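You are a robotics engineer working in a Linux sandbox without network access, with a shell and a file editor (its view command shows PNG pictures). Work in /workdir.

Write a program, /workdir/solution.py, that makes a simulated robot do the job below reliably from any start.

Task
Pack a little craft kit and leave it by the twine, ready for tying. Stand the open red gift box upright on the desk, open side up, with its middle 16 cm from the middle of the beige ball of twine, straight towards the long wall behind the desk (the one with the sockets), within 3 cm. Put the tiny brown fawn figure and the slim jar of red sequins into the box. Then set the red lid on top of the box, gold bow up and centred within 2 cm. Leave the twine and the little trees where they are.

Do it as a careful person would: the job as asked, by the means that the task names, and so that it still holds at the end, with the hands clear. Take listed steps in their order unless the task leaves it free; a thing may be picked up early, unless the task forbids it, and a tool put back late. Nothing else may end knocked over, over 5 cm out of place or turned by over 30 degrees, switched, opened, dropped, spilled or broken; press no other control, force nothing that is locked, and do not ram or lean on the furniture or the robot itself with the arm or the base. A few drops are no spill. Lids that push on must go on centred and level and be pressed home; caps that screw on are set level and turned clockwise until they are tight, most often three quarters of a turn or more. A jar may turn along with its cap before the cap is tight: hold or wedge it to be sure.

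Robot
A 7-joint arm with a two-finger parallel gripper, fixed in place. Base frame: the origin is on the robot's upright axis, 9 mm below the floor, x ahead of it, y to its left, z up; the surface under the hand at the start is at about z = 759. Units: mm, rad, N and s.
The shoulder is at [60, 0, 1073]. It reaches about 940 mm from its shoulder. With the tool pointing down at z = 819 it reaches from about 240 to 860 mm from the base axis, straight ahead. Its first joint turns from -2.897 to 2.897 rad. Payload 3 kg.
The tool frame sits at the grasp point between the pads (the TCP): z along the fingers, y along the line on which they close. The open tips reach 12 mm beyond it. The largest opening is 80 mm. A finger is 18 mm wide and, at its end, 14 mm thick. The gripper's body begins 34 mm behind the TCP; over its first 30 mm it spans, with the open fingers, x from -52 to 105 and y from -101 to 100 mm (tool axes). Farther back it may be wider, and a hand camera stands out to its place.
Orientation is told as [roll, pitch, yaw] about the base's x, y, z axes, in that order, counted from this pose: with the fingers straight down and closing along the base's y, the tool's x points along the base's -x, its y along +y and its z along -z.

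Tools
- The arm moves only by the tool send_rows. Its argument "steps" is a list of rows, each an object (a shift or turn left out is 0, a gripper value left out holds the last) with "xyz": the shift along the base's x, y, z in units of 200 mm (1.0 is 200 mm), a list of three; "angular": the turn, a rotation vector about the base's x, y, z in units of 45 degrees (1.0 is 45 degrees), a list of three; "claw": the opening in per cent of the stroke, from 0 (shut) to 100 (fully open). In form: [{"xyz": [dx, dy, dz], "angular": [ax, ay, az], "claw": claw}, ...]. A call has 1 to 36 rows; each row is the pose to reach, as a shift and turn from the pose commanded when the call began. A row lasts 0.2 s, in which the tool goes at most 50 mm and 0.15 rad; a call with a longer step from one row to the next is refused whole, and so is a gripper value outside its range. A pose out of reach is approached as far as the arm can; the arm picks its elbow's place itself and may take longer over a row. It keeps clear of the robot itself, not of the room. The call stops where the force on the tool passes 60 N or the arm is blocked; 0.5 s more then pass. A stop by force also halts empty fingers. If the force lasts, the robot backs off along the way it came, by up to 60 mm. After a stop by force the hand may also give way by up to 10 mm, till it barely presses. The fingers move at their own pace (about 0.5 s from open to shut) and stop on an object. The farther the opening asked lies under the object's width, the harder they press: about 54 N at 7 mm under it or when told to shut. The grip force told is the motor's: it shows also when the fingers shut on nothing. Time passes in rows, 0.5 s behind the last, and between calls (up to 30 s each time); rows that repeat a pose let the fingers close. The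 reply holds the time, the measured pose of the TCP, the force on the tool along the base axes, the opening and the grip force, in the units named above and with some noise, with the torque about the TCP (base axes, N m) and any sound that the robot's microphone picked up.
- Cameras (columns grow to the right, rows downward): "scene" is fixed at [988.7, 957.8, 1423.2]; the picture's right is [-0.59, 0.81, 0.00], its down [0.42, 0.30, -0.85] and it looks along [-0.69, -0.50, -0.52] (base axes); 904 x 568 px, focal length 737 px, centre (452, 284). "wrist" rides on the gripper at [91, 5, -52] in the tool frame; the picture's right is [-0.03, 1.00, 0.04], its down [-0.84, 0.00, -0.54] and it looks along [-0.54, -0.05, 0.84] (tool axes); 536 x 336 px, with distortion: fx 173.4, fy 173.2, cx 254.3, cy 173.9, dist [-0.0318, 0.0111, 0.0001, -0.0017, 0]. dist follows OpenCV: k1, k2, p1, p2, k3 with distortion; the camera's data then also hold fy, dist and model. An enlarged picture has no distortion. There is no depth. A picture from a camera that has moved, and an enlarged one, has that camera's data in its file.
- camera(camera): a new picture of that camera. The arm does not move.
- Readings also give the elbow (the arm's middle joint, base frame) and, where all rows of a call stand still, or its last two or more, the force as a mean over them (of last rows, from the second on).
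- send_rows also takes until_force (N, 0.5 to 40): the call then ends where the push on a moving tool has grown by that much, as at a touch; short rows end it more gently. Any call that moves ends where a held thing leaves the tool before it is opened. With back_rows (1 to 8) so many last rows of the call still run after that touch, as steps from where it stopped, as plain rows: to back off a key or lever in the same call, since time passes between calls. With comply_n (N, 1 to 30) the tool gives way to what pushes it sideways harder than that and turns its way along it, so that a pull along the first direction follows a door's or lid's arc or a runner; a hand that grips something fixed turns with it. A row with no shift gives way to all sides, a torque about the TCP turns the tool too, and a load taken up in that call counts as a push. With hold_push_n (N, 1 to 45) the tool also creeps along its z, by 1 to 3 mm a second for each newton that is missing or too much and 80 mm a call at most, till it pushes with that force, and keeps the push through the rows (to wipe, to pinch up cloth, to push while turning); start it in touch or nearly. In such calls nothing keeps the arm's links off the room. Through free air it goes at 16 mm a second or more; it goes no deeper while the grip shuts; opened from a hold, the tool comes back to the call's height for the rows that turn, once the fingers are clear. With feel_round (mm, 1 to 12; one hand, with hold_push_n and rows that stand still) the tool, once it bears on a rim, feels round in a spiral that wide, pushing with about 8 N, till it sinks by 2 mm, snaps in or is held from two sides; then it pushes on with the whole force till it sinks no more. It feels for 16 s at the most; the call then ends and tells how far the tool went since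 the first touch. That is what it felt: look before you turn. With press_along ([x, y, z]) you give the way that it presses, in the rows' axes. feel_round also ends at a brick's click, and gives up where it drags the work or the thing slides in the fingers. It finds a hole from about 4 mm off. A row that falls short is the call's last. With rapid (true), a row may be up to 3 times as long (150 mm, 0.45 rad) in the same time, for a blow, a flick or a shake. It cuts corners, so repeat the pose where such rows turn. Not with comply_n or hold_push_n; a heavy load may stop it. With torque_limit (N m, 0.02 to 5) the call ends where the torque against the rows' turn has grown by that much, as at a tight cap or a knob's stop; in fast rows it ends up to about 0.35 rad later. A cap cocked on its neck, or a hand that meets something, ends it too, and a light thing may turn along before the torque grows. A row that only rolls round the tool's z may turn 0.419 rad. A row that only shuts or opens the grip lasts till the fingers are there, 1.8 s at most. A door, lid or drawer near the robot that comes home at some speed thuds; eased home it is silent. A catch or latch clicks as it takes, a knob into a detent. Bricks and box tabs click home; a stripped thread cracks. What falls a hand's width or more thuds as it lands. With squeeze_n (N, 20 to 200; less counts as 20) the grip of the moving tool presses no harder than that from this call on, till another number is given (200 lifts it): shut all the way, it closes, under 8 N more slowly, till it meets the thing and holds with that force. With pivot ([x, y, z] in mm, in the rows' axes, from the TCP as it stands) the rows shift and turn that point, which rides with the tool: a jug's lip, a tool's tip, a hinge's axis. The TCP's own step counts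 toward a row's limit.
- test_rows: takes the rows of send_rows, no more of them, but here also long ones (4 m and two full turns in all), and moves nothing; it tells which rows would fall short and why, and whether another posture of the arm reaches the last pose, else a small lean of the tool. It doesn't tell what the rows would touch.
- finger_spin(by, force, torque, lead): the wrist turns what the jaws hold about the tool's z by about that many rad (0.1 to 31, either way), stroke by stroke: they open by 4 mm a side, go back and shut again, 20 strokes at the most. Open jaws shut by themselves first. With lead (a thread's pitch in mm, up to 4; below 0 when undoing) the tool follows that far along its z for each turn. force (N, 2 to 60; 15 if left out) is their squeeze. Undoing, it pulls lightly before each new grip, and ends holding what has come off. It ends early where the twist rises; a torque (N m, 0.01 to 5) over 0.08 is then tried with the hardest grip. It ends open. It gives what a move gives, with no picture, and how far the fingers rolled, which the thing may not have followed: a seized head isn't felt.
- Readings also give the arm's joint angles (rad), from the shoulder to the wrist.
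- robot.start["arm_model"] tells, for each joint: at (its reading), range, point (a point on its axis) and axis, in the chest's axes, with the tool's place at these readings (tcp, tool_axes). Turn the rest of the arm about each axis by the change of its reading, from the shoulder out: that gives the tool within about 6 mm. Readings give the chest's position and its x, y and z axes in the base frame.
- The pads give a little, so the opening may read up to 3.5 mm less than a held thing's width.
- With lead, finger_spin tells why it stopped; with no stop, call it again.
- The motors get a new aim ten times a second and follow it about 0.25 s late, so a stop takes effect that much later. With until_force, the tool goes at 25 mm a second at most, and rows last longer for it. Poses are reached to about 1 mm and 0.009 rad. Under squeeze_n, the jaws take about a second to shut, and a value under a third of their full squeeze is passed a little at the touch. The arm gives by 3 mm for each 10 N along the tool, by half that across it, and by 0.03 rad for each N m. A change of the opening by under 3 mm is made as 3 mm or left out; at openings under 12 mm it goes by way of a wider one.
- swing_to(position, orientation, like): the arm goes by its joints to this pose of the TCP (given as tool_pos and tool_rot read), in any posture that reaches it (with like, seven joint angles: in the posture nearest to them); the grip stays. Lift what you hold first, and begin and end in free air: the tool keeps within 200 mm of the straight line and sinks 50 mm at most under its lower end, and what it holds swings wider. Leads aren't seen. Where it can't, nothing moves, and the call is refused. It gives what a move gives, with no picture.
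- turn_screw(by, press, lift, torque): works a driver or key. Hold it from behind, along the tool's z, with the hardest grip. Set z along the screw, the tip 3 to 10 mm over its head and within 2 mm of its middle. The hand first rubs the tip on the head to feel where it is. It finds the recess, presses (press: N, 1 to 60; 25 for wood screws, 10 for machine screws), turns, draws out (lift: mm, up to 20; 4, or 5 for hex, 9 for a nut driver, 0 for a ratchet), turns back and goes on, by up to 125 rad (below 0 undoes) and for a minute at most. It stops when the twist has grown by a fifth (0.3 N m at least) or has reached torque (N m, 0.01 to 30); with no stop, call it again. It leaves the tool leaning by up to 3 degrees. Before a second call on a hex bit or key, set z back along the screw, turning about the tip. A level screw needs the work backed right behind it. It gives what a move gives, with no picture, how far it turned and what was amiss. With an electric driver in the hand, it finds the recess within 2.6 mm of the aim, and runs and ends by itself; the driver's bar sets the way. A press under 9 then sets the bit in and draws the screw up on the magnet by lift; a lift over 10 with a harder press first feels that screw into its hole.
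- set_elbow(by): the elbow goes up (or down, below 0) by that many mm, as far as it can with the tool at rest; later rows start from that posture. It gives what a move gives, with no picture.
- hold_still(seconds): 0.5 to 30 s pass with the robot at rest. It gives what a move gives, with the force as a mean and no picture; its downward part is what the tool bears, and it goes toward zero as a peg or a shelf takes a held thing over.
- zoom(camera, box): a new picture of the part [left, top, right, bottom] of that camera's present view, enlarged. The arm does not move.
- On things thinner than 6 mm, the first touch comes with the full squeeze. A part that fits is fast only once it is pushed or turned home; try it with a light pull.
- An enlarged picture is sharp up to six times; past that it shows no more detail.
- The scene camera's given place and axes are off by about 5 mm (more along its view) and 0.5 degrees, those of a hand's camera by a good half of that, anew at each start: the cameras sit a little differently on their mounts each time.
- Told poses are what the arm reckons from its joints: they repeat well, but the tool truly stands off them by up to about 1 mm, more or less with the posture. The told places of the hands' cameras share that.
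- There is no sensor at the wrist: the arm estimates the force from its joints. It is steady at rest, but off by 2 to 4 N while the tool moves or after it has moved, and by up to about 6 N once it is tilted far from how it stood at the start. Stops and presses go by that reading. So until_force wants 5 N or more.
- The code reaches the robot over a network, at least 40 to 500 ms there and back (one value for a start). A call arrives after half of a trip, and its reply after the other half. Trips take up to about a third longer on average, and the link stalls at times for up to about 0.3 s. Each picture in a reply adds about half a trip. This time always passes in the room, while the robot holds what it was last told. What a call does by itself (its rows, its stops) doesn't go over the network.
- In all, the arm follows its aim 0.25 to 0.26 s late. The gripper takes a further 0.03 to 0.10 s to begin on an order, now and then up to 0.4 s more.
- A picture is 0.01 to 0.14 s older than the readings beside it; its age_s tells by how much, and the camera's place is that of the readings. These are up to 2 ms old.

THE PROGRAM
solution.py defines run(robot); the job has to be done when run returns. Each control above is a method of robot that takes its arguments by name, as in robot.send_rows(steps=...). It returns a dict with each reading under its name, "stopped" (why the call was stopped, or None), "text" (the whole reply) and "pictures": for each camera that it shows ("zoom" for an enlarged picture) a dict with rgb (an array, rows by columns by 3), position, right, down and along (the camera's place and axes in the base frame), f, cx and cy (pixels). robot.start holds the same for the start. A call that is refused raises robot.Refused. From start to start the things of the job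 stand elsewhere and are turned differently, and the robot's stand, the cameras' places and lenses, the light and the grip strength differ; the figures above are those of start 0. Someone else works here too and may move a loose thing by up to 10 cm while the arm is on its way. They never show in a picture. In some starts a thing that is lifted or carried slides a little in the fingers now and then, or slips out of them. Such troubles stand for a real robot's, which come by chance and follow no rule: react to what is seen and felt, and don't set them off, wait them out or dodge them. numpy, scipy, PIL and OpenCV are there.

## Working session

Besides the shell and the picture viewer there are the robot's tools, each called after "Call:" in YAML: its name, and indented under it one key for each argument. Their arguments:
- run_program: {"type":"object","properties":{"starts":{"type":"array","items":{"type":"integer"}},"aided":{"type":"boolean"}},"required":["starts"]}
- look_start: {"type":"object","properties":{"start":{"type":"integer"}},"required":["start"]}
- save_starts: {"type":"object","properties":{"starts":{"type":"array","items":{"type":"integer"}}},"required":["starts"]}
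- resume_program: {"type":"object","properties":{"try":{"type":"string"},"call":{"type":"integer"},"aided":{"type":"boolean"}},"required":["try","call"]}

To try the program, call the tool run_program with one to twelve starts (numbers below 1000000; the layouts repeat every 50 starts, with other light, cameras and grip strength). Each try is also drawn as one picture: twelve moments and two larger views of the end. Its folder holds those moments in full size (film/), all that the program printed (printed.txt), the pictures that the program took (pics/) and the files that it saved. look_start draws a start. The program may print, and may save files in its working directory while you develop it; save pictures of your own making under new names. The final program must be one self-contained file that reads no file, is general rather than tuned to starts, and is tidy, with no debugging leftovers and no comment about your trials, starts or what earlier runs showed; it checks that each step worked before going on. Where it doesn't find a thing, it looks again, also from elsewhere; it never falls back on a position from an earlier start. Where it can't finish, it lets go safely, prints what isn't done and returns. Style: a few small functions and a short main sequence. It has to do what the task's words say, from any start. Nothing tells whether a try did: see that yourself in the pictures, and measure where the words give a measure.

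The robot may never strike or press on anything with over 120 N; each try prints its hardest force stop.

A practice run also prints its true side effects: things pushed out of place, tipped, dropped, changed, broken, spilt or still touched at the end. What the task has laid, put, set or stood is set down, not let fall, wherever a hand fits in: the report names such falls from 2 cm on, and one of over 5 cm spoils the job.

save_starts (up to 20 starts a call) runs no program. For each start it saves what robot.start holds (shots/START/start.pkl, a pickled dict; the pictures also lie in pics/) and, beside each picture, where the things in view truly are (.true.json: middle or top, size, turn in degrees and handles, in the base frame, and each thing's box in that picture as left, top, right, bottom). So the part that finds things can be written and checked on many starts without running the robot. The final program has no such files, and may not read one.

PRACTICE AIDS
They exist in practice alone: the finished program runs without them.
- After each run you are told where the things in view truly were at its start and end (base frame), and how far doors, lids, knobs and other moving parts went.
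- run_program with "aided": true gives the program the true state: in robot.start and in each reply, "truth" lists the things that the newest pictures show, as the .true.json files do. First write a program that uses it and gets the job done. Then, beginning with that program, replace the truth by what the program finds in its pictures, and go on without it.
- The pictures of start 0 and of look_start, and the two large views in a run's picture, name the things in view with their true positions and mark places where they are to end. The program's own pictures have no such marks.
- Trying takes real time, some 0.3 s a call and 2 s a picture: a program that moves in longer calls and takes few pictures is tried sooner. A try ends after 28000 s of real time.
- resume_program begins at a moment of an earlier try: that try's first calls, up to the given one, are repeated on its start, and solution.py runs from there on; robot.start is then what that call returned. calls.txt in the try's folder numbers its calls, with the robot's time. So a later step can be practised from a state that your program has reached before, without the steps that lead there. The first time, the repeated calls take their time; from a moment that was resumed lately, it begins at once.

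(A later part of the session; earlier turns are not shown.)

```bash
cd /workdir/dev; ls; wc -l p*.py; cat p1_view.py p2_find.py
```

```text
base.py
build.py
calls.py
carve.py
carve2.py
collect.py
data.py
ed.py
harness.py
mont.py
p1_view.py
p2_find.py
p3_small.py
p4_plan.py
p5_arm.py
p6_job.py
pics.py
plan0.py
replay.py
show.py
t1.py
t2.py
t3.py
tab.py
tail.py
truth.py
v.py
vis.py
x1.py
  211 p1_view.py
  143 p2_find.py
   37 p3_small.py
  170 p4_plan.py
   70 p5_arm.py
  332 p6_job.py
   11 pics.py
   59 plan0.py
 1033 total
"""Packs the craft kit: gift box beside the twine, jar and fawn into it, lid on top.

Lengths are in mm and angles in rad; places are in the robot's base frame.
"""
import itertools
from collections import namedtuple

import cv2
import numpy as np
from scipy import ndimage, optimize
from scipy.spatial.transform import Rotation

UP = np.array([0.0, 0.0, 1.0])
FINGERS_DOWN = np.diag([-1.0, 1.0, -1.0])
SHOULDER = np.array([60.0, 0.0, 1073.0])
QUARTER = np.pi / 2

BOX_HALF, BOX_HEIGHT, BOX_FLOOR = 64.0, 97.0, 4.0    # nominal sizes, where the fits begin
LID_HALF, LID_HEIGHT, LID_ROUNDING = 69.5, 29.5, 1.2

BOW_TURN = 0.11
CELL, WALL_GAP = 2.5, 7.0
ROUGH_DESK_Z = 759.0
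TWINE_TO_BOX = 160.0

Square = namedtuple("Square", "top yaw half")
Small = namedtuple("Small", "middle yaw length width")    # its part to be gripped, seen from above
Grasp = namedtuple("Grasp", "place axes opening gap")


class Setback(Exception):
    """A thing was not found or a step did not work: look again and retry."""


# ---------------------------------------------------------------- geometry

def unit(v):
    return v / np.maximum(np.linalg.norm(v, axis=-1, keepdims=True), 1e-9)


def turn(rotvec):
    return Rotation.from_rotvec(rotvec).as_matrix()


def heading(yaw):
    return np.stack([np.cos(yaw), np.sin(yaw), np.zeros_like(yaw)], -1)


def yaw_of(v):
    return np.arctan2(v[..., 1], v[..., 0])


def azimuth(place):
    return yaw_of(place - SHOULDER)


def wrap(angle, period=2 * np.pi):
    return (angle + period / 2) % period - period / 2


def apart(a, b):
    """Level distance between places."""
    return np.linalg.norm((a - b)[..., :2], axis=-1)


def at_height(point, z):
    return np.array([point[0], point[1], z])


def grid(centre, half, step, yaw=0.0):
    """A level square of points; the first index runs along yaw, the second to its left."""
    ticks = np.arange(-half, half + step / 2, step)
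    return centre + ticks[:, None, None] * heading(yaw) + ticks[:, None] * heading(yaw + QUARTER)


def peak(scores):
    return np.unravel_index(np.argmax(scores), scores.shape)


# ---------------------------------------------------------------- pictures

class View:
    """An undistorted picture with its camera and the colour measures that the finders use."""

    def __init__(self, picture):
        self.rgb = np.ascontiguousarray(picture["rgb"])
        self.f, self.centre = picture["f"], np.array([picture["cx"], picture["cy"]]) - 0.5
        self.eye = self.told_eye = np.array(picture["position"], float)
        self.axes = self.told_axes = np.array([picture[name] for name in ("right", "down", "along")])
        self.open = np.ones(self.rgb.shape[:2], bool)
        self.smooth = cv2.GaussianBlur(self.rgb.astype(np.float32), (0, 0), 0.8)
        r, g, b = cv2.split(self.smooth)
        self.light = r + g + b + 30
        self.red = (r - 2 * g + b) / self.light
        self.warm = (r - b) / self.light
        self.rust = (r - g) / (r + g + 20)

    def correct(self, mount):
        """Applies the shift and turn by which the camera sits off its told place."""
        self.eye = self.told_eye + mount[:3] @ self.told_axes
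        self.axes = turn(mount[3:]) @ self.told_axes

    def hide(self, corners):
        """Marks the pixels that a convex part of the hand covers."""
        cover = np.zeros(self.open.shape, np.uint8)
        cv2.fillConvexPoly(cover, cv2.convexHull(self.pixel(corners).astype(np.int32)), 1)
        self.open &= cv2.dilate(cover, np.ones((7, 7))) == 0

    def pixel(self, points):
        local = (points - self.eye) @ self.axes.T
        return self.centre + self.f * local[..., :2] / np.maximum(local[..., 2:], 1)

    def ray(self, pixels):
        flat = (np.asarray(pixels) - self.centre) / self.f
        return unit(flat @ self.axes[:2] + self.axes[2])

    def sample(self, image, points, outside=0.0):
        """The image's values at a 2-D array of points."""
        pixels = self.pixel(points).astype(np.float32)
        return cv2.remap(np.asarray(image, np.float32), pixels, None, cv2.INTER_LINEAR, borderValue=outside)

    def plain(self):
        """Pixels of bare desk or wall: neither dark nor textured."""
        shade = cv2.erode(self.smooth[..., 0], np.ones((3, 3)))
        spread = cv2.morphologyEx(np.log(self.smooth + 20), cv2.MORPH_GRADIENT, np.ones((3, 3))).max(-1)
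        return (shade > 0.33 * np.percentile(shade, 75)) & (cv2.blur(spread, (3, 3)) < 0.16) & self.open

    def ruddy(self):
        """Votes from 0 to 1 for pixels redder than the desk's wood: the orange-brown and the crimson ones."""
        r, g, b = cv2.split(self.smooth)
        wood = self.rust[self.open & (self.warm > 0.08) & (g - b > 0.4 * (r - g))]
        excess = self.rust - (np.median(wood) if wood.size else 0.1)
        orange = np.clip(((g - b) / np.maximum(r - g, 1) - 0.1) / 0.15, 0, 1)
        return np.clip((excess - 0.03) / 0.06, 0, 1) * orange, np.clip((self.red - 0.04) / 0.06, 0, 1) * (excess > 0)


def blend(views, images, points, least=1):
    """Mean of the images at the points, over the views that see them (counted as `least` at least)."""
    total = sum(view.sample(image * view.open, points) for view, image in zip(views, images))
    return total / np.maximum(sum(view.sample(view.open, points) for view in views), least)


def matched_rays(views):
    """Features seen in two views: the views' indices and the two rays of each."""
    sift = cv2.SIFT_create(contrastThreshold=0.02)
    found = [sift.detectAndCompute(view.rgb, view.open.astype(np.uint8)) for view in views]
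    pairs, rays = [], []
    for i, j in itertools.combinations(range(len(views)), 2):
        if np.linalg.norm(views[i].eye - views[j].eye) < 40 or min(len(found[k][0]) for k in (i, j)) < 2:
            continue
        for best, second in cv2.BFMatcher().knnMatch(found[i][1], found[j][1], k=2):
            if best.distance < 0.75 * second.distance:
                pairs.append((i, j))
                rays.append([views[k].ray(np.array(found[k][0][n].pt) - 0.25)
                             for k, n in ((i, best.queryIdx), (j, best.trainIdx))])
    if len(pairs) < 50:
        raise Setback("too little to see on the desk")
    return np.array(pairs), np.array(rays)


def find_mount(views):
    """The hand camera's mounting error: the one that lets matched rays meet."""
    pairs, rays = matched_rays(views)
    eyes = np.array([view.told_eye for view in views])[pairs]
    axes = np.array([view.axes for view in views])[pairs]
    local = np.einsum("nkij,nkj->nki", axes, rays)
    usual = np.array([3, 3, 5, 0.005, 0.005, 0.005])

    def misses(mount):
        start = eyes + mount[:3] @ axes
        way = np.einsum("nki,nkij->nkj", local @ turn(mount[3:]), axes)
        return np.sum(unit(np.cross(way[:, 0], way[:, 1])) * (start[:, 0] - start[:, 1]), 1)

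    sound = np.abs(misses(np.zeros(6))) < 20
    fit = optimize.least_squares(lambda x: np.r_[misses(x * usual)[sound], x], np.zeros(6),
                                 loss="cauchy", f_scale=1.5)
    return fit.x * usual


def edge_rays(view, image, points, normals, reach):
    """Near each point of an outline, the ray to where the image falls off most steeply outward, and that fall."""
    offsets = np.linspace(-reach, reach, 41)
    probes = points + offsets[:, None, None, None] * normals
    profiles = view.sample(np.where(view.open, image, np.nan), probes.reshape(41, -1, 3), np.nan)
    profiles = ndimage.gaussian_filter(profiles.reshape(probes.shape[:3]), (1, 0, 1), truncate=2)
    falls = profiles[:-8] - profiles[8:]
    return points + offsets[falls.argmax(0) + 4, None] * normals - view.eye, falls.max(0)


def fit_outline(views, images, outline, guess, spread, least_fall, reaches=(20, 8, 4)):
    """Tunes an outline's parameters until it lies on the images' edges.

    outline(parameters, eye) gives its points and their outward normals, side by side.
    Returns the parameters and whether each side, as far as it is in sight, lies on an edge.
    """
    def misses(parameters, edges):
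        found = []
        for view, (rays, falls) in zip(views, edges):
            points, normals = outline(parameters, view.eye)
            hits = view.eye + rays * (points - view.eye)[..., 2:] / rays[..., 2:]
            found.append(np.where(falls > least_fall, np.sum((hits - points) * normals, -1), 50))
        return np.array(found)

    best = np.array(guess, float)
    for reach in reaches:
        edges = [edge_rays(view, image, *outline(best, view.eye), reach) for view, image in zip(views, images)]
        best = optimize.least_squares(lambda p: np.r_[misses(p, edges).ravel() * 6 / reach, (p - guess) / spread],
                                      best, x_scale=spread, loss="cauchy", max_nfev=40).x
    on_edge = (np.abs(misses(best, edges)) < reaches[-1] / 2).any(0).sum(1)
    in_sight = np.isfinite([falls for _, falls in edges]).any(0).sum(1)
    return best, on_edge.sum() > 30 and (on_edge + 5 > 0.55 * in_sight).all()


# ---------------------------------------------------------------- finding things

class Desk:
    """The desk top. Its frame starts at the near corner by the wall: along the wall, off it, up."""

    def __init__(self, views, inside):
        tan = [view.warm * view.light for view in views]
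        tan = [np.clip(image / np.percentile(image, 85), 0, 1.2) for image in tan]
        (self.yaw, self.z, near, right, left), fits = fit_outline(
            views, tan, self.outline, self.rough_edges(views, tan, inside), [0.05, 12, 30, 30, 30], 0.1, (40, 20, 10))
        if not fits:
            raise Setback("the desk's edges were not found")
        along, leftward = heading(self.yaw), heading(self.yaw + QUARTER)
        beyond = [grid((near + 200) * along + side * leftward + self.z * UP, 60, 10) for side in (left + 90, right - 90)]
        pale = [blend(views, [np.log(view.light) - 10 * view.warm for view in views], points).mean() for points in beyond]
        self.to_wall, side = (leftward, left) if pale[0] > pale[1] else (-leftward, right)
        self.depth = left - right
        self.corner = near * along + side * leftward + self.z * UP
        self.axes = np.array([along, -self.to_wall, UP])

    @staticmethod
    def rough_edges(views, tan, inside):
        """The strongest straight edge this side of a place on the desk, and the two that run away from it."""
        points = grid(inside, 1100, 6)
        plan = np.ma.masked_invalid([view.sample(np.where(view.open, image, np.nan), points, np.nan)
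                                     for view, image in zip(views, tan)]).mean(0).filled(np.nan)
        slope = np.nan_to_num(np.stack(np.gradient(plan), -1))

        def edge(yaw, region):
            inward = heading(yaw)
            cells = ((inside - points[region]) @ inward / 6).astype(int).clip(0)
            rise = ndimage.uniform_filter1d(np.bincount(cells, slope[region] @ inward[:2])[1:], 3)
            return rise.max(), yaw, inside @ inward - 6 * (rise.argmax() + 1.5)

        _, yaw, near = max(edge(azimuth(inside) + off, apart(points, inside) < 1000) for off in np.arange(-0.9, 0.9, 0.02))
        strip = np.abs(points @ heading(yaw) - near - 225) < 225
        return [yaw, inside[2], near, edge(yaw + QUARTER, strip)[2], -edge(yaw - QUARTER, strip)[2]]

    @staticmethod
    def outline(parameters, eye):
        yaw, z, near, right, left = parameters
        along, leftward = heading(yaw), heading(yaw + QUARTER)
        share = np.linspace(0.03, 0.97, 50)[:, None]
        sides = [near * along + (right + share * (left - right)) * leftward]
        sides += [(near + 450 * share) * along + side * leftward for side in (right, left)]
        return np.array(sides) + z * UP, np.array([-along, -leftward, leftward])[:, None]

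    def place(self, along, off_wall, height=0.0):
        return self.corner + np.array([along, off_wall, height]) @ self.axes

    def local(self, points):
        return (points - self.corner) @ self.axes.T

    def holds(self, points):
        local = self.local(points)
        return (local[..., 0] > 0) & (local[..., 1] > 0) & (local[..., 1] < self.depth)


def spot_square(views, images, desk, height, half, band):
    """The square at this height over the desk across whose four sides the images fall off most."""
    step, best = 3, (-np.inf, None)
    side, reach = int(2 * half / step) - 4, round(half / step)
    points = grid(desk.place(300, desk.depth / 2, height), 500, step)
    plan = blend(views, images, points)
    for yaw in np.arange(0, QUARTER, 0.05):
        turned = grid(points.mean((0, 1)), 500, step, yaw)
        image = ndimage.map_coordinates(plan, np.moveaxis((turned - points[0, 0])[..., :2] / step, -1, 0), order=1)
        drops = []
        for axis, sign in itertools.product((0, 1), (1, -1)):
            strip = ndimage.uniform_filter(image, np.roll([band, side], axis))
            inner, outer = (np.roll(strip, sign * (reach + k * (band // 2 + 1)), axis) for k in (-1, 1))
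            drops.append(inner - outer)
        score = (np.min(drops, 0) + np.mean(drops, 0) / 2) * desk.holds(turned)
        if score.max() > best[0]:
            best = score.max(), Square(turned[peak(score)], yaw, half)
    return best[1]


def square_outline(parameters, eye):
    x, y, z, yaw, half = parameters
    normals = heading(yaw + QUARTER * np.arange(4))[:, None]
    share = np.linspace(-0.85, 0.85, 30)[:, None]
    return [x, y, z] + half * (normals + share * np.cross(UP, normals)), normals


def lid_outline(parameters, eye):
    """The lid's silhouette: the lower edge of the sides that face the eye, else the upper one."""
    points, normals = square_outline(parameters, eye)
    facing = np.sum((eye - points) * normals, -1, keepdims=True) > 0
    return points - np.where(facing, LID_HEIGHT * UP, LID_ROUNDING * (UP + normals / 2)), normals


def fit_square(views, images, outline, guess, least, name):
    (x, y, z, yaw, half), fits = fit_outline(views, images, outline, [*guess.top, guess.yaw, guess.half],
                                             [15, 15, 5, 0.2, 3], least)
    if not fits or abs(half - guess.half) > 6 or abs(z - guess.top[2]) > 12:
        raise Setback(f"the {name} was not found")
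    return Square(np.array([x, y, z]), yaw, half)


def spot_box(views, desk):
    return spot_square(views, [-view.warm for view in views], desk, BOX_HEIGHT, BOX_HALF, 3)


def fit_box(views, guess):
    """The inner edge of the box's rim, where the pale lining ends."""
    return fit_square(views, [-view.rust.clip(0, 0.3) for view in views], square_outline, guess, 0.04, "open box")


def spot_lid(views, desk):
    lid = spot_square(views, [view.red.clip(0, 0.25) for view in views], desk, LID_HEIGHT / 2, LID_HALF + 3, 5)
    return Square(at_height(lid.top, desk.z + LID_HEIGHT), lid.yaw, LID_HALF)


def fit_lid(views, guess):
    return fit_square(views, [view.red.clip(0, 0.45) for view in views], lid_outline, guess, 0.04, "lid")


def bow_yaw(views, lid):
    """The line of the bow's loops, which lie nearly across the flat ribbon."""
    yaws = lid.yaw + QUARTER * np.arange(4)
    spokes = lid.top + heading(yaws)[:, None] * np.linspace(55, 66, 8)[:, None]
    red = blend(views, [view.red for view in views], spokes).mean(1)
    return yaws[np.argmax(red[:2] + red[2:])] + BOW_TURN


def spot_twine(views, desk, centre, half, step):
    """The top of the ball of twine: a small dark hole with a light ring round it in every view."""
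    ring = np.round(13 / step * heading(np.arange(12) * np.pi / 6)[:, :2]).astype(int)
    lights = [np.where(view.open, np.log(view.light), np.nan) for view in views]
    levels = np.array([grid(at_height(centre, desk.z + height), half, step) for height in np.arange(60, 84, 1.5 * step)])
    scores = []
    for points in levels:
        plans = [cv2.GaussianBlur(view.sample(light, points, np.nan), (0, 0), 2 / step) for view, light in zip(views, lights)]
        holes = np.array([np.min([np.roll(plan, shift, (0, 1)) for shift in ring], 0) - plan for plan in plans])
        mean = np.nansum(np.tanh(1.2 * holes), 0) / np.maximum(np.isfinite(holes).sum(0), min(len(views), 3))
        scores.append(mean * desk.holds(points))
    spot_twine.dbg = np.max(scores), np.max(np.array(scores) * (apart(levels, levels[peak(np.array(scores))]) > 20))
    if np.max(scores) < 0.2:
        raise Setback("the twine was not found")
    return levels[peak(np.array(scores))]
```

```bash
cd /workdir/dev; cat p3_small.py p4_plan.py p5_arm.py
```

```text
def best_bar(plan, weight, points, length, width):
    """The round-ended bar that stands out most in a plan: its contrast and the bar."""
    step = apart(points[0, 0], points[0, 1])
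    offsets = grid(np.zeros(3), step * np.ceil((length / 2 + 8) / step), step, yaw_of(points[1, 0] - points[0, 0]))
    found = []
    for yaw in np.arange(0, np.pi, 0.1 if length > width else 4):
        beyond = np.maximum(np.abs(offsets @ heading(yaw)) - (length - width) / 2, 0)
        outside = np.hypot(beyond, offsets @ heading(yaw + QUARTER)) - width / 2
        bar, ring = np.clip(0.5 - outside / step, 0, 1), np.clip(3.5 - np.abs(outside - 4), 0, 1)
        score = cv2.filter2D(plan, -1, bar / bar.sum() - ring / ring.sum()) * weight
        found.append((score.max(), Small(points[peak(score)], yaw, length, width)))
    return strongest(found)


def strongest(found):
    return max(found, key=lambda pair: pair[0])


def spot_fawn(views, desk, floor):
    """The fawn's body, standing or lying: a short tawny bar with little red round it."""
    tawny, crimson = zip(*(view.ruddy() for view in views))
    red = blend(views, np.maximum(tawny, crimson), floor + 10 * UP)
    crowd = ndimage.uniform_filter(red, int(45 / apart(floor[0, 0], floor[0, 1])))
    weight = np.clip((0.3 - crowd) / 0.16, 0, 1) * desk.holds(floor)
    return strongest(best_bar(blend(views, tawny, points, min(len(views), 2)), weight, points, 21, 6)
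                     for points in (floor + 15 * UP, floor + 4 * UP))


def spot_jar(views, desk, floor):
    """The jar's cap: a grey disc over a column of crimson."""
    crimson = [view.ruddy()[1] for view in views]
    step = apart(floor[0, 0], floor[0, 1])
    column = np.min([ndimage.gaussian_filter(blend(views, crimson, floor + height * UP), 6 / step) for height in (12, 40)], 0)
    grey = blend(views, [np.clip(1.5 - np.abs(view.warm) / 0.07, 0, 1) for view in views], floor + 75 * UP)
    return best_bar(grey, np.clip(column / 0.3, 0, 1), floor + 75 * UP, 29, 29)


# ---------------------------------------------------------------- planning a grasp

def hand_axes(yaw, lean=(0.0, 0.0, 0.0)):
    """The tool's axes with the fingers down, turned by yaw and leant along a level vector by its length."""
    return turn(np.cross(lean, UP)) @ turn(np.multiply.outer(yaw, UP)) @ FINGERS_DOWN


def handy_yaw(yaw, place, period):
    """Of the yaws that differ by the period, the one that suits the wrist best at a place."""
    easy = azimuth(place) + 0.6
    return easy + wrap(yaw - easy, period)


def hand_blocks(opening):
    """The hand as blocks in the tool frame, each with its 2 x 2 x 2 corners."""
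    def block(front, back, ys):
        return np.array([[[(x, y, z) for y in ys] for x, z in edge] for edge in (front, back)], float)

    def slab(half, z, back_half, back_z, ys):
        return block([(-half, z), (half, z)], [(-back_half, back_z), (back_half, back_z)], ys)

    finger = [(9, 12, 9, -6, (0, 15)), (9, -6, 10, -14, (6, 20)), (10, -14, 10.5, -34, (8, 26))]
    fingers = [slab(*size, side * (opening / 2 + np.array(ys))) for *size, ys in finger for side in (1, -1)]
    body = [slab(18, -34, 19, -39, (-96, 96)), slab(19, -39, 27, -105, (-102, 102))]
    bracket = block([(-53, -45), (-30, -45)], [(-53, -82), (-30, -82)], (-16, 16))
    stalk = block([(28, -90), (82, -68)], [(32, -100), (86, -78)], (-5, 5))
    camera = block([(77, -63), (97, -50)], [(90, -83), (110, -70)], (-12, 12))
    return fingers + body + [bracket, stalk, camera, slab(40, -110, 40, -148, (-90, -20))]


def hand_balls(opening):
    """The hand's surface as rows of x, y, z and radius."""
    balls = [[0, 0, z, 45] for z in range(-130, -240, -25)]
    for corners in hand_blocks(opening):
        lengths = [np.linalg.norm(np.diff(corners, axis=axis), axis=-1).max() for axis in range(3)]
        points = ndimage.zoom(corners, [*(np.ceil(np.divide(lengths, 11)) + 1) / 2, 1], order=1, mode="nearest")
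        points[1:-1, 1:-1, 1:-1] = np.nan
        balls += [[*point, 0] for point in points[np.isfinite(points[..., 0])]]
    return np.array(balls, np.float32)


def wrist_of(place, axes):
    """The wrist joint's place and axis for tool poses."""
    along = axes[..., 2]
    flange = place - 207 * along
    axis = unit(np.cross(along, SHOULDER - flange))
    return flange + 88 * np.cross(axis, along), axis


def posture(place, axes):
    """The joint angles, roughly, that give tool poses with the elbow up, and the span from shoulder to wrist."""
    wrist, axis = wrist_of(place, axes)
    span, way = np.linalg.norm(wrist - SHOULDER, axis=-1), unit(wrist - SHOULDER)
    upper, fore = (np.arccos(np.clip((link ** 2 + span ** 2 - other ** 2) / (2 * link * span), -1, 1)) + crank
                   for link, other, crank in ((327, 393, 0.255), (393, 327, 0.212)))
    bend = np.arccos(np.sum(axes[..., 2] * way, -1)) - fore
    twist = np.arctan2(np.sum(axis * axes[..., 0], -1), np.sum(axis * axes[..., 1], -1))
    twist = wrap(twist + np.pi / 4) - np.pi / 4
    return [yaw_of(way), np.arccos(way[..., 2]) - upper, 0.0, upper + fore, 0.0, bend, twist], span


def overreach(place, axes):
    """By how much tool poses lie beyond the ranges of the elbow, the wrist and the last joint."""
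    (*_, bend, twist), span = posture(place, axes)
    excess = [span - 717, 260 - span, 100 * (-0.4 - bend), 100 * (np.abs(twist + np.pi / 4) - 2.65)]
    return np.maximum(excess, 0).sum(0)


def carve_heights(views, desk, floor):
    """How high things stand on a grid of the desk: up to where a view sees past them onto a bare surface."""
    plain = [view.plain().astype(np.float32) for view in views]
    heights, overhang = np.zeros(floor.shape[:2]), np.ones(floor.shape[:2], bool)
    for height in np.arange(CELL, 140, CELL):
        filled = sum(view.sample(image, floor + height * UP) for view, image in zip(views, plain)) < 0.5
        heights[filled & ((height < 30) | (heights > height - 1.5 * CELL))] = height
        overhang &= filled | (height < 100)
    heights = ndimage.grey_closing(heights, 3)
    heights[ndimage.binary_opening(overhang, iterations=8)] = np.inf
    return np.where(desk.holds(floor), heights, 0)


class Room:
    """Distances to the wall and to what stands on a grid of the desk."""

    def __init__(self, desk, floor, heights):
        self.desk, self.origin = desk, floor[0, 0]
        solid = np.arange(0, 160, CELL) < heights[..., None]
        self.field = CELL * (ndimage.distance_transform_edt(~solid) - ndimage.distance_transform_edt(solid))

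    def distance(self, points):
        cells = np.rint((points - self.origin) / CELL).astype(int)
        nearest = cells.clip(0, np.array(self.field.shape) - 1)
        things = self.field[tuple(np.moveaxis(nearest, -1, 0))] + CELL * np.abs(cells - nearest)[..., :2].max(-1)
        return np.minimum(things, (self.desk.corner - points) @ self.desk.to_wall + WALL_GAP)

    def clearance(self, place, axes, balls):
        """The least gap round the hand and wrist for each pose. The finger tips may come near the desk."""
        points = place[:, None] + balls[:, :3] @ axes.transpose(0, 2, 1)
        over_desk = (points[..., 2] - self.desk.z) * np.where(balls[:, 2] > -10, 8, 1)
        hand = np.minimum(self.distance(points), over_desk) - balls[:, 3]
        wrist, axis = wrist_of(place, axes)
        hub = np.min([self.distance(wrist + along * axis) for along in (-10, 40, 85)], 0) - 55
        return np.minimum(hand.min(1), hub)


def search(merit, middle, spread, limit):
    """The parameters of highest merit: random draws, of which the best are refined."""
    random = np.random.default_rng(0)
    low, high = np.subtract(middle, limit), np.add(middle, limit)
    choices = random.normal(middle, np.divide(limit, 2), (4000, len(middle))).clip(low, high)
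    best = choices[np.argsort(-merit(choices))[:24]]
    for scale in np.geomspace(1, 0.08, 14):
        near = random.normal(best, np.multiply(spread, scale), (30, *best.shape)).clip(low, high)
        choices = np.concatenate([best[None], near])
        best = choices[merit(np.concatenate(choices)).reshape(-1, 24).argmax(0), np.arange(24)]
    return best[[merit(best).argmax()]]


def plan_grasp(room, thing, opening, depth, roll_cost):
    """The pose in reach that grips the thing squarely, about `depth` beyond the grasp point, with room round the hand."""
    balls = hand_balls(opening)

    def poses(choices):
        yaw, lean_x, lean_y, aside, beyond, along = choices.T
        axes = hand_axes(yaw, np.c_[lean_x, lean_y, 0 * yaw])
        held = thing.middle + np.outer(along, heading(thing.yaw))
        return held - np.einsum("nij,nj->ni", axes, np.c_[aside, 0 * yaw, beyond]), axes

    def merit(choices):
        place, axes = poses(choices)
        gap = room.clearance(place, axes, balls)
        off = np.einsum("ni,nij->nj", thing.middle - place, axes) - [0, 0, depth]
        askew = (axes[..., 1] @ heading(thing.yaw)) ** 2 * (thing.length - thing.width)
        return (np.minimum(gap, 5) + 0.4 * np.minimum(gap, 12) - 3 * overreach(place, axes) - off ** 2 @ [0.06, 0.3, 0.06]
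                - 0.25 * askew - roll_cost * axes[:, 2, 1] ** 2 - 8 * (1 + axes[:, 2, 2]))

    place, axes = poses(search(merit, [0, 0, 0, 0, depth, 0], [0.25, 0.15, 0.15, 3, 3, 3],
                               [7, 0.9, 0.9, 4, 4, (thing.length - thing.width) / 2]))
    gap = room.clearance(place, axes, balls)[0] - 3 * overreach(place, axes)[0]
    log("grasp gap %.1f" % gap, "mid", ((thing.middle - place[0]) @ axes[0]).round(), "lean %.0f roll %.2f along %.2f" % (np.degrees(np.arccos(-axes[0, 2, 2])), axes[0, 2, 1], abs(axes[0, :, 1] @ heading(thing.yaw))))
    return Grasp(place[0], axes[0], opening, gap)


def plan_release(floor, heights, box, opening, held, upright_axes, lowest):
    """The pose that brings a thing, at `held` in the tool frame, into the box as near the height `lowest` as can be.

    With upright_axes, the thing is kept upright and goes near a side, to leave room for the next.
    """
    balls = hand_balls(opening)
    tops = floor[..., 2] + cv2.dilate(heights, cv2.getStructuringElement(cv2.MORPH_ELLIPSE, (5, 5)))

    def poses(choices):
        yaw, lean_x, lean_y, x, y = choices.T
        axes = hand_axes(yaw, np.c_[lean_x, lean_y, 0 * yaw]) if upright_axes is None else turn(np.outer(yaw, UP)) @ upright_axes
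        place = at_height(box.top, lowest) + np.c_[x, y, 0 * x] @ turn(-box.yaw * UP) - axes @ held
        points = place[:, None] + balls[:, :3] @ axes.transpose(0, 2, 1)
        cells = np.rint((points - floor[0, 0]) / CELL).astype(int).clip(0, len(floor) - 1)
        rise = np.max(tops[cells[..., 0], cells[..., 1]] + balls[:, 3] - points[..., 2], 1).clip(0)
        return place + np.outer(rise, UP), axes, rise

    def merit(choices):
        place, axes, rise = poses(choices)
        aside = np.linalg.norm(choices[:, 3:], axis=1) * (-0.05 if upright_axes is None else 0.2)
        return aside - rise - 3 * overreach(place, axes) - axes[..., 0] @ heading(azimuth(box.top))

    place, axes, rise = poses(search(merit, np.zeros(5), [0.25, 0.1, 0.1, 10, 10], [7, 0.5, 0.5, 38, 38]))
    log("release rise", rise.round(1), "z", axes[0, :, 2].round(2), ((place[0] + axes[0] @ held - box.top) @ turn(box.yaw * UP)).round())
    return place[0], axes[0]


# ---------------------------------------------------------------- the arm

class Arm:
    """The robot and its last readings."""

    def __init__(self, robot):
        self.robot, self.mount = robot, np.zeros(6)
        self.note(robot.start)
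        self.lens = View(robot.start["pictures"]["wrist"])
        self.eye, self.sight = (self.lens.eye - self.place) @ self.axes, self.lens.axes @ self.axes

    def note(self, reply):
        self.place, self.width = np.array(reply["tool_pos"], float), reply["gripper_width"]
        self.axes = Rotation.from_euler("xyz", reply["tool_rot"]).as_matrix() @ FINGERS_DOWN
        return reply["stopped"]

    def twist_to(self, axes):
        return Rotation.from_matrix(axes @ self.axes.T).as_rotvec()

    def line(self, place, axes, step, **options):
        shift, twist = place - self.place, np.zeros(3) if axes is None else self.twist_to(axes)
        count = int(min(max(np.linalg.norm(shift) / step, np.linalg.norm(twist) / 0.1) + 1, 36))
        rows = [dict(xyz=(share * shift / 200).tolist(), angular=(share * twist / (np.pi / 4)).tolist())
                for share in np.arange(1, count + 1) / count]
        return self.note(self.robot.send_rows(steps=rows, **options))

    def move(self, place, axes=None, step=30):
        """Goes straight to a pose through free air."""
        if self.line(place, axes, step) or np.linalg.norm(place - self.place) > 25:
            raise Setback("the arm did not get where it should")

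    def feel(self, place, axes=None, step=5, force=6):
        """Goes slowly towards a pose until something is touched; tells how far short it stopped."""
        stopped = self.line(place, axes, step, until_force=force)
        log("  feel", bool(stopped), (self.place - place).round(1))
        return np.linalg.norm(place - self.place)

    def swing(self, place, axes):
        """Goes to a pose by the joints, if it can with the elbow up and the wrist unwound."""
        pose = dict(position=place.tolist(), orientation=Rotation.from_matrix(axes @ FINGERS_DOWN).as_euler("xyz").tolist())
        try:
            reply = self.robot.swing_to(**pose, like=np.array(posture(place, axes)[0]).tolist())
        except self.robot.Refused:
            log("swing refused")
            reply = self.robot.swing_to(**pose)
        if self.note(reply):
            raise Setback("the arm was stopped on its way")

    def grip(self, width, squeeze=20):
        """Opens or shuts the fingers; tells their opening after that."""
        self.note(self.robot.send_rows(steps=[dict(claw=float(width / 0.8))] * 2, squeeze_n=squeeze))
        log("  grip", width, self.width)
        return self.width

    def view(self, target=None, half=None):
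        """The hand camera's whole view, or the part within `half` of a target."""
        size = np.array(self.lens.open.shape[::-1])
        middle = margin = size / 2
        if target is not None:
            local = self.sight @ ((target - self.place) @ self.axes - self.eye)
            margin = size * min(half * self.lens.f / max(local[2], 1) / size[1], 0.5)
            middle = np.clip(self.lens.centre + self.lens.f * local[:2] / max(local[2], 1), margin, size - margin)
        box = np.r_[middle - margin, middle + margin].astype(int).tolist()
        view = View(self.robot.zoom(camera="wrist", box=box)["pictures"]["zoom"])
        view.correct(self.mount)
        for block in hand_blocks(self.width)[:7]:
            view.hide(self.place + block.reshape(-1, 3) @ self.axes.T)
        return view
```

```bash
cd /workdir/dev; cat p6_job.py; cat x1.py; cat build.py tail.py ed.py
```

```text
# ---------------------------------------------------------------- looking round

class Bench:
    """The arm at the desk, and what has been seen there."""

    LOOKOUTS = [(30, 420), (200, 420), (370, 300), (260, 95), (150, 70), (30, 70), (30, 245), (200, 245)]

    def __init__(self, robot):
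        self.arm = Arm(robot)
        self.desk = self.box = self.lid = self.twine = None
        self.packed = {}
        self.taken_from = None

    def survey(self):
        """Finds the desk and measures how the hand camera sits."""
        scene = View(self.arm.robot.camera(camera="scene")["pictures"]["scene"])
        rays = scene.ray(np.argwhere(scene.red > np.percentile(scene.red, 99))[:, ::-1])
        red = np.median(scene.eye + rays * (ROUGH_DESK_Z + 30 - scene.eye[2]) / rays[:, 2:], 0) - 30 * UP
        self.arm.grip(80)
        views = self.overview(azimuth(red) + np.array([-0.6, -0.15, 0.3, 0.75]))
        self.desk = Desk(views, red)
        middle = self.desk.place(150, 350, 340)
        self.arm.swing(middle, hand_axes(azimuth(middle) + QUARTER))
        views.append(self.arm.view())
        self.close_views = self.scan(self.LOOKOUTS)
        self.arm.mount = find_mount(views + self.close_views)
        self.wide_views = views
        self.refit_desk(red)
        self.arm.mount[2] += self.desk.z - self.touch_desk()
        self.refit_desk(red)

    def refit_desk(self, inside):
        for view in self.wide_views + self.close_views:
            view.correct(self.arm.mount)
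        self.desk = Desk(self.wide_views + self.close_views, inside)
        log("mount", self.arm.mount.round(3).tolist(), "desk", self.desk.z.round(1), np.degrees(self.desk.yaw).round(1))

    def touch_desk(self):
        """The desk's height, felt with the finger tips in the middle of the widest bare patch."""
        floor = grid(self.desk.place(250, self.desk.depth / 2), 480, 5)
        wood = [view.plain() & (np.abs(view.red) < 0.1) & (view.warm > 0.05) for view in self.wide_views]
        things = (blend(self.wide_views, wood, floor) < 0.55) & ndimage.binary_erosion(self.desk.holds(floor), iterations=4)
        handy = ndimage.binary_erosion(self.desk.holds(floor), iterations=8) & (np.abs(apart(floor, SHOULDER) - 560) < 200)
        spot = floor[peak(ndimage.distance_transform_edt(~things) * handy)]
        log("touch at", self.desk.local(spot).round(), (ndimage.distance_transform_edt(~things) * handy).max() * 5)
        self.travel(spot + 200 * UP, hand_axes(azimuth(spot)))
        self.arm.grip(20)
        self.arm.move(spot + 90 * UP)
        short = self.arm.feel(spot - 4 * UP, step=4)
        height = self.arm.place[2] - 12
        let_go(self, 20)
        if not 4 < short < 28:
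            raise Setback("the desk was not felt where it was seen")
        return height

    def overview(self, azimuths):
        views = []
        for yaw in azimuths:
            self.travel(at_height(SHOULDER + 400 * heading(yaw), ROUGH_DESK_Z + 460), hand_axes(yaw))
            views.append(self.arm.view())
        return views

    def in_the_open(self, place):
        """The nearest place where the hand can turn freely."""
        return place + np.maximum([-np.inf, 230, 230] - self.desk.local(place), 0) @ self.desk.axes

    def travel(self, place, axes):
        """Goes to a pose above the things on the desk; large turns are made well off the wall."""
        arm = self.arm
        if self.desk is None:
            arm.swing(place, axes)
        elif np.linalg.norm(arm.twist_to(axes)) > 0.6:
            if np.linalg.norm(self.in_the_open(arm.place) - arm.place) > 10:
                arm.move(self.in_the_open(arm.place))
            arm.swing(self.in_the_open(place), axes)
        if np.linalg.norm(place - arm.place) > 3 or np.linalg.norm(arm.twist_to(axes)) > 0.02:
            arm.move(place, axes)

    def look_down(self, lookout):
        """Brings the camera over a place on the desk; for a far place, the hand is turned round and leant out."""
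        eye = self.desk.place(*lookout, 260)
        if apart(eye, SHOULDER) < 520 or lookout[1] > 350:
            self.travel(eye - 50 * UP, hand_axes(azimuth(eye)))
        else:
            axes = hand_axes(azimuth(eye) + 2.9, 0.55 * heading(azimuth(eye)))
            self.travel(eye - axes @ self.arm.eye, axes)

    def scan(self, lookouts):
        views = []
        for lookout in lookouts:
            self.look_down(lookout)
            views += [self.arm.view(), self.arm.view(self.desk.place(*lookout), 125)]
        return views

    def inspect(self, place, half):
        """Enlarged views of a place from the three nearest lookouts."""
        views = []
        for lookout in sorted(self.LOOKOUTS, key=lambda lookout: apart(self.desk.place(*lookout), place))[2::-1]:
            self.look_down(lookout)
            views.append(self.arm.view(place, half))
        return views

    def face(self, place, half):
        """Two views of a place in the open, from the left and from the right."""
        views = []
        for side in (60, -60):
            self.travel(at_height(place, self.desk.z + 250) + side * heading(azimuth(place) + QUARTER),
                        hand_axes(azimuth(place)))
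            views.append(self.arm.view(place, half))
        return views

    def find(self, last, spot, measure):
        """Measures a thing where it was last seen; if it is not there, looks over the desk for it."""
        try:
            return measure(spot(self.wide_views, self.desk) if last is None else last)
        except Setback as e:
            log("refind", e)
            return measure(spot(self.overview(azimuth(self.desk.place(250, self.desk.depth * 0.65)) + np.array([-0.45, 0, 0.45])), self.desk))

    def find_box(self):
        self.box = self.find(self.box, spot_box, lambda box: fit_box(self.face(box.top, 115), box))
        log("box", self.box.top.round(1), np.degrees(self.box.yaw).round(1))
        return self.box

    def find_lid(self):
        def measure(guess):
            views = self.face(guess.top, 120)
            lid = fit_lid(views, guess)
            return lid._replace(yaw=bow_yaw(views, lid) - BOW_TURN)

        self.lid = self.find(self.lid, spot_lid, measure)
        log("lid", self.lid.top.round(1), np.degrees(self.lid.yaw).round(1))
        return self.lid

    def find_goal(self):
        """Where the top of the box belongs."""
        desk = self.desk
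        self.twine = self.find(self.twine, lambda views, _: spot_twine(views, desk, desk.place(300, desk.depth / 2), 480, 2.5),
                               lambda twine: spot_twine(self.face(twine, 70), desk, twine, 40, 1))
        log("twine", self.twine.round(1))
        return at_height(self.twine + TWINE_TO_BOX * desk.to_wall, desk.z + BOX_HEIGHT)

    def find_small(self, spot, name):
        """Finds the jar or the fawn in the latest scan, else in a new one, and measures it from close by."""
        desk = self.desk
        for fresh in (False, True):
            if fresh:
                self.close_views = self.scan(self.LOOKOUTS)
            rough, thing = spot(self.close_views, desk, grid(desk.place(230, 230), 240, 2, desk.yaw))
            views = self.inspect(at_height(thing.middle, (thing.middle[2] + desk.z) / 2), 2.2 * thing.length)
            contrast, thing = spot(views, desk, grid(at_height(thing.middle, desk.z), 40, 0.7))
            log(name, "%.2f %.2f" % (rough, contrast), thing.middle.round(1), desk.local(thing.middle).round(), np.degrees(thing.yaw).round())
            if contrast > 0.3:
                return thing
        raise Setback(f"the {name} was not found")

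    def known_heights(self, floor):
        """The heights of the box's walls, the twine and the packed things on a grid of the desk."""
        across = np.abs((floor - self.box.top) @ turn(self.box.yaw * UP))[..., :2].max(-1) - self.box.half
        heights = [BOX_HEIGHT * (np.abs(across - 1) < 2.5), 78 * (apart(floor, self.twine) < 42)]
        heights += [(middle[2] + 12 - self.desk.z) * (apart(floor, middle) < 24) for middle in self.packed.values()]
        return np.max(heights, 0)

    def room_round(self, thing):
        floor = grid(at_height(thing.middle, self.desk.z), 200, CELL)
        heights = carve_heights(self.wide_views + self.close_views, self.desk, floor)
        heights[apart(floor, thing.middle) < thing.length / 2 + 7] = 0
        return Room(self.desk, floor, np.maximum(heights, self.known_heights(floor)))


# ---------------------------------------------------------------- the steps

def carry_box(bench, box, goal):
    """Takes the box by a wall, carries it low past the twine and sets it down square to the desk."""
    arm, desk = bench.arm, bench.desk
    twist = wrap(desk.yaw - box.yaw, QUARTER)
    normal = max(heading(box.yaw + QUARTER * np.arange(4)),
                 key=lambda normal: min(apart(box.top + 85 * normal, bench.twine), 90) - normal @ heading(azimuth(box.top)))
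    yaw = handy_yaw(yaw_of(normal) + QUARTER, box.top, np.pi)
    wall = (box.half + 1) * normal - 22 * UP
    bench.travel(box.top + wall + 60 * UP, hand_axes(yaw))
    arm.grip(26)
    if arm.feel(box.top + wall) > 8 or not 1.2 < arm.grip(0, 25) < 8:
        raise Setback("the fingers missed the box's wall")
    bench.taken_from = arm.place, arm.axes
    abreast = box.top + (goal - box.top) @ desk.to_wall * desk.to_wall
    lift = 40 if (box.top - bench.twine) @ desk.to_wall > 0 and desk.local(box.top)[1] > desk.local(goal)[1] - 20 else 95
    for middle, turned in ((box.top, 0), (abreast, 0), (goal, twist)):
        arm.move(middle + turn(turned * UP) @ wall + lift * UP, hand_axes(yaw + turned), 20)
        if arm.width < 1:
            raise Setback("the box slipped out of the fingers")
    arm.feel(arm.place - (lift + 5) * UP)
    bench.box = Square(goal, box.yaw + twist, box.half)
    let_go(bench, 20)


def let_go(bench, opening):
    """Opens the fingers and rises clear of everything."""
    arm = bench.arm
    arm.grip(opening)
    bench.taken_from = None
    arm.move(at_height(arm.place, max(bench.desk.z + 180, arm.place[2])), step=20)
    arm.grip(80)


def place_box(bench):
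    goal = bench.find_goal()
    if apart(bench.find_box().top, goal) > 12:
        carry_box(bench, bench.box, goal)
        if apart(bench.find_box().top, goal) > 12:
            raise Setback("the box is not at its place")


def take(bench, grasp, widths, name):
    arm = bench.arm
    if grasp.gap < -1:
        raise Setback(f"the hand has no room to take the {name}")
    above = grasp.place + 135 * UP
    bench.travel(bench.in_the_open(above), grasp.axes)
    arm.grip(grasp.opening)
    arm.move(above + 20 * UP - 25 * bench.desk.to_wall)
    arm.feel(above, grasp.axes)
    arm.feel(grasp.place + 20 * UP, grasp.axes)
    if arm.feel(grasp.place, grasp.axes) > 5 or not widths[0] < arm.grip(0) < widths[1]:
        raise Setback(f"the fingers missed the {name}")
    bench.taken_from = arm.place, arm.axes
    arm.move(above, step=12)
    arm.move(bench.in_the_open(above), step=20)


def pack(bench, name, thing, grasp, widths, keep_upright):
    arm = bench.arm
    take(bench, grasp, widths, name)
    if arm.width < widths[0]:
        raise Setback(f"the {name} slipped out of the fingers")
    held = (thing.middle - grasp.place) @ grasp.axes
    box, opening = bench.find_box(), arm.width + 16
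    floor = grid(at_height(box.top, bench.desk.z), 200, CELL)
    place, axes = plan_release(floor, bench.known_heights(floor), box, opening, held,
                               grasp.axes if keep_upright else None, thing.middle[2] + BOX_FLOOR)
    bench.travel(place + 125 * UP, axes)
    if arm.width < widths[0]:
        raise Setback(f"the {name} slipped out of the fingers")
    if arm.feel(place - 6 * UP, axes) > 20:
        raise Setback(f"the {name} did not go into the box")
    let_go(bench, opening)
    bench.packed[name] = place + axes @ held


def pack_jar(bench):
    jar = bench.find_small(spot_jar, "jar")
    jar = jar._replace(middle=jar.middle - 3 * UP)
    pack(bench, "jar", jar, plan_grasp(bench.room_round(jar), jar, 46, 3, 150), (22, 34), True)


def pack_fawn(bench):
    bench.close_views = bench.scan(bench.LOOKOUTS)
    fawn = bench.find_small(spot_fawn, "fawn")
    pack(bench, "fawn", fawn, plan_grasp(bench.room_round(fawn), fawn, 34, 5, 12), (1.5, 27), False)


def take_lid(bench, lid):
    """Lifts the lid by the bow's knot; tells how far its top hangs under the grasp point."""
    arm, top = bench.arm, at_height(lid.top, bench.desk.z + LID_HEIGHT)
    bench.travel(top + 60 * UP, hand_axes(handy_yaw(lid.yaw + BOW_TURN, top, np.pi)))
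    arm.grip(40)
    if not 2 < arm.feel(top + 4 * UP) < 14:
        raise Setback("the fingers missed the lid")
    arm.move(arm.place + 2.5 * UP)
    if not 12 < arm.grip(0, 30) < 23:
        raise Setback("the fingers missed the lid's knot")
    bench.taken_from = arm.place, arm.axes
    arm.move(arm.place + 135 * UP, step=15)
    return bench.taken_from[0][2] - top[2]


def seat_lid(bench, box, hang, path=((8, 25, 1), (8, 5, 1), (-6, 5, 1), (-9, -3, 0), (-9, -32, 0))):
    """Hooks one corner of the tilted lid over the box, nudges the box into it, levels the lid and presses it home."""
    arm = bench.arm
    yaw = yaw_of(-arm.axes[:, 0]) + azimuth(box.top) - azimuth(arm.place)
    yaw += wrap(box.yaw + BOW_TURN - yaw, QUARTER)
    arm.move(box.top + (hang + LID_HEIGHT + 35) * UP - 200 * bench.desk.to_wall, hand_axes(yaw), 20)
    lid = fit_lid([arm.view()], Square(arm.place - hang * UP, yaw - BOW_TURN, LID_HALF))
    log("held", (lid.top - arm.place + hang * UP).round(1), np.degrees(lid.yaw - yaw + BOW_TURN).round(1), lid.half.round(1))
    mouth = (at_height(lid.top, arm.place[2] - hang - LID_HEIGHT) - arm.place) @ arm.axes
    level = turn(wrap(box.yaw - lid.yaw, QUARTER) * UP) @ arm.axes
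    corner = heading(lid.yaw + np.pi / 4)
    for aside, height, tilt in path:
        axes = turn(0.17 * tilt * np.cross(UP, corner)) @ level
        short = arm.feel(box.top + aside * corner + height * UP - axes @ mouth, axes, 3)
    if short > 10:
        raise Setback(f"the lid did not go on {short:.0f}")
    return short


def close_box(bench):
    box = bench.find_box()
    seat_lid(bench, box, take_lid(bench, bench.find_lid()))
    let_go(bench, 40)


def recover(bench):
    """Puts back what the hand still holds and brings the hand up."""
    arm = bench.arm
    if bench.taken_from and arm.width > 1:
        place, axes = bench.taken_from
        arm.move(at_height(arm.place, max(arm.place[2], place[2] + 140)), step=15)
        bench.travel(place + 140 * UP, axes)
        arm.feel(place, axes)
    if bench.desk:
        let_go(bench, min(arm.width + 14, 80))


STEPS = [("look over the desk", Bench.survey), ("stand the box by the twine", place_box),
         ("put the jar into the box", pack_jar), ("put the fawn into the box", pack_fawn),
         ("set the lid on the box", close_box)]


def run(robot):
    bench = Bench(robot)
    for name, step in STEPS:
        for _ in range(2):
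            try:
                step(bench)
                break
            except (Setback, robot.Refused) as setback:
                print(f"Setback: {setback}.")
                recover(bench)
        else:
            print(f"Not done: {name}.")
def run(robot):
    b=Bench(robot); b.survey(); place_box(b); hang=None; home=b.box.top
    rng=np.random.default_rng(1)
    for k in range(12):
        try:
            if hang is None: b.find_box(); hang=take_lid(b,b.find_lid())
            e=np.r_[rng.uniform(-3.5,3.5,2),rng.uniform(-2,2)]*(k>0); a=rng.uniform(-.03,.03)*(k>0)
            s=seat_lid(b,Square(b.box.top+e,b.box.yaw+a,64),hang); print(e.round(),round(np.degrees(a),1),'ok %.1f'%(s+e[2]))
        except Setback as x: print(e.round(),round(np.degrees(a),1),x)
        recover(b); hang=None
        if k%3==2: place_box(b)
import glob,sys,re
src=''.join(open(f).read() for f in sorted(glob.glob('/workdir/dev/p[0-9]_*.py')))
if 'final' in sys.argv:
    src=''.join(l for l in src.splitlines(True) if not re.match(r'\s*(log\(|\w+\.dbg =)',l))
else:
    for a in sys.argv[1:]: src+='\n'+open(a).read()
    src+=open('/workdir/dev/tail.py').read()
open('/workdir/solution.py','w').write(src)

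import pickle, traceback, builtins
_LOG, _CALLS = [], []
def log(*a): _LOG.append(f"[{len(_CALLS)}] " + " ".join(map(str, a)))
def print(*a): log(*a); builtins.print(*a)
class _Rec:
    def __init__(s, r): s.r = r; s.start = r.start; s.Refused = r.Refused
    def __getattr__(s, n):
        def f(**k):
            if len(_CALLS) > 1500: raise RuntimeError("too many calls")
            try: o = getattr(s.r, n)(**k)
            except s.Refused as e:
                _CALLS.append((n, k, str(e))); raise
            _CALLS.append((n, k, o)); return o
        return f
_run = run
def run(robot):
    try: _run(_Rec(robot))
    except Exception: log(traceback.format_exc()); print(traceback.format_exc()[-120:])
    open("log.txt", "w").write("\n".join(_LOG) + "\n")
    pickle.dump((robot.start, _CALLS), open("log.pkl", "wb"))
def sub(f,*pairs):
    s=open('/workdir/dev/'+f).read()
    for a,b in zip(pairs[::2],pairs[1::2]):
        assert s.count(a)==1,(s.count(a),a)
        s=s.replace(a,b)
    open('/workdir/dev/'+f,'w').write(s)
def cut(f,start,end,new):
    s=open('/workdir/dev/'+f).read(); i=s.index(start); j=s.index(end,i+1) if end else len(s)
    open('/workdir/dev/'+f,'w').write(s[:i]+new+s[j:])
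```

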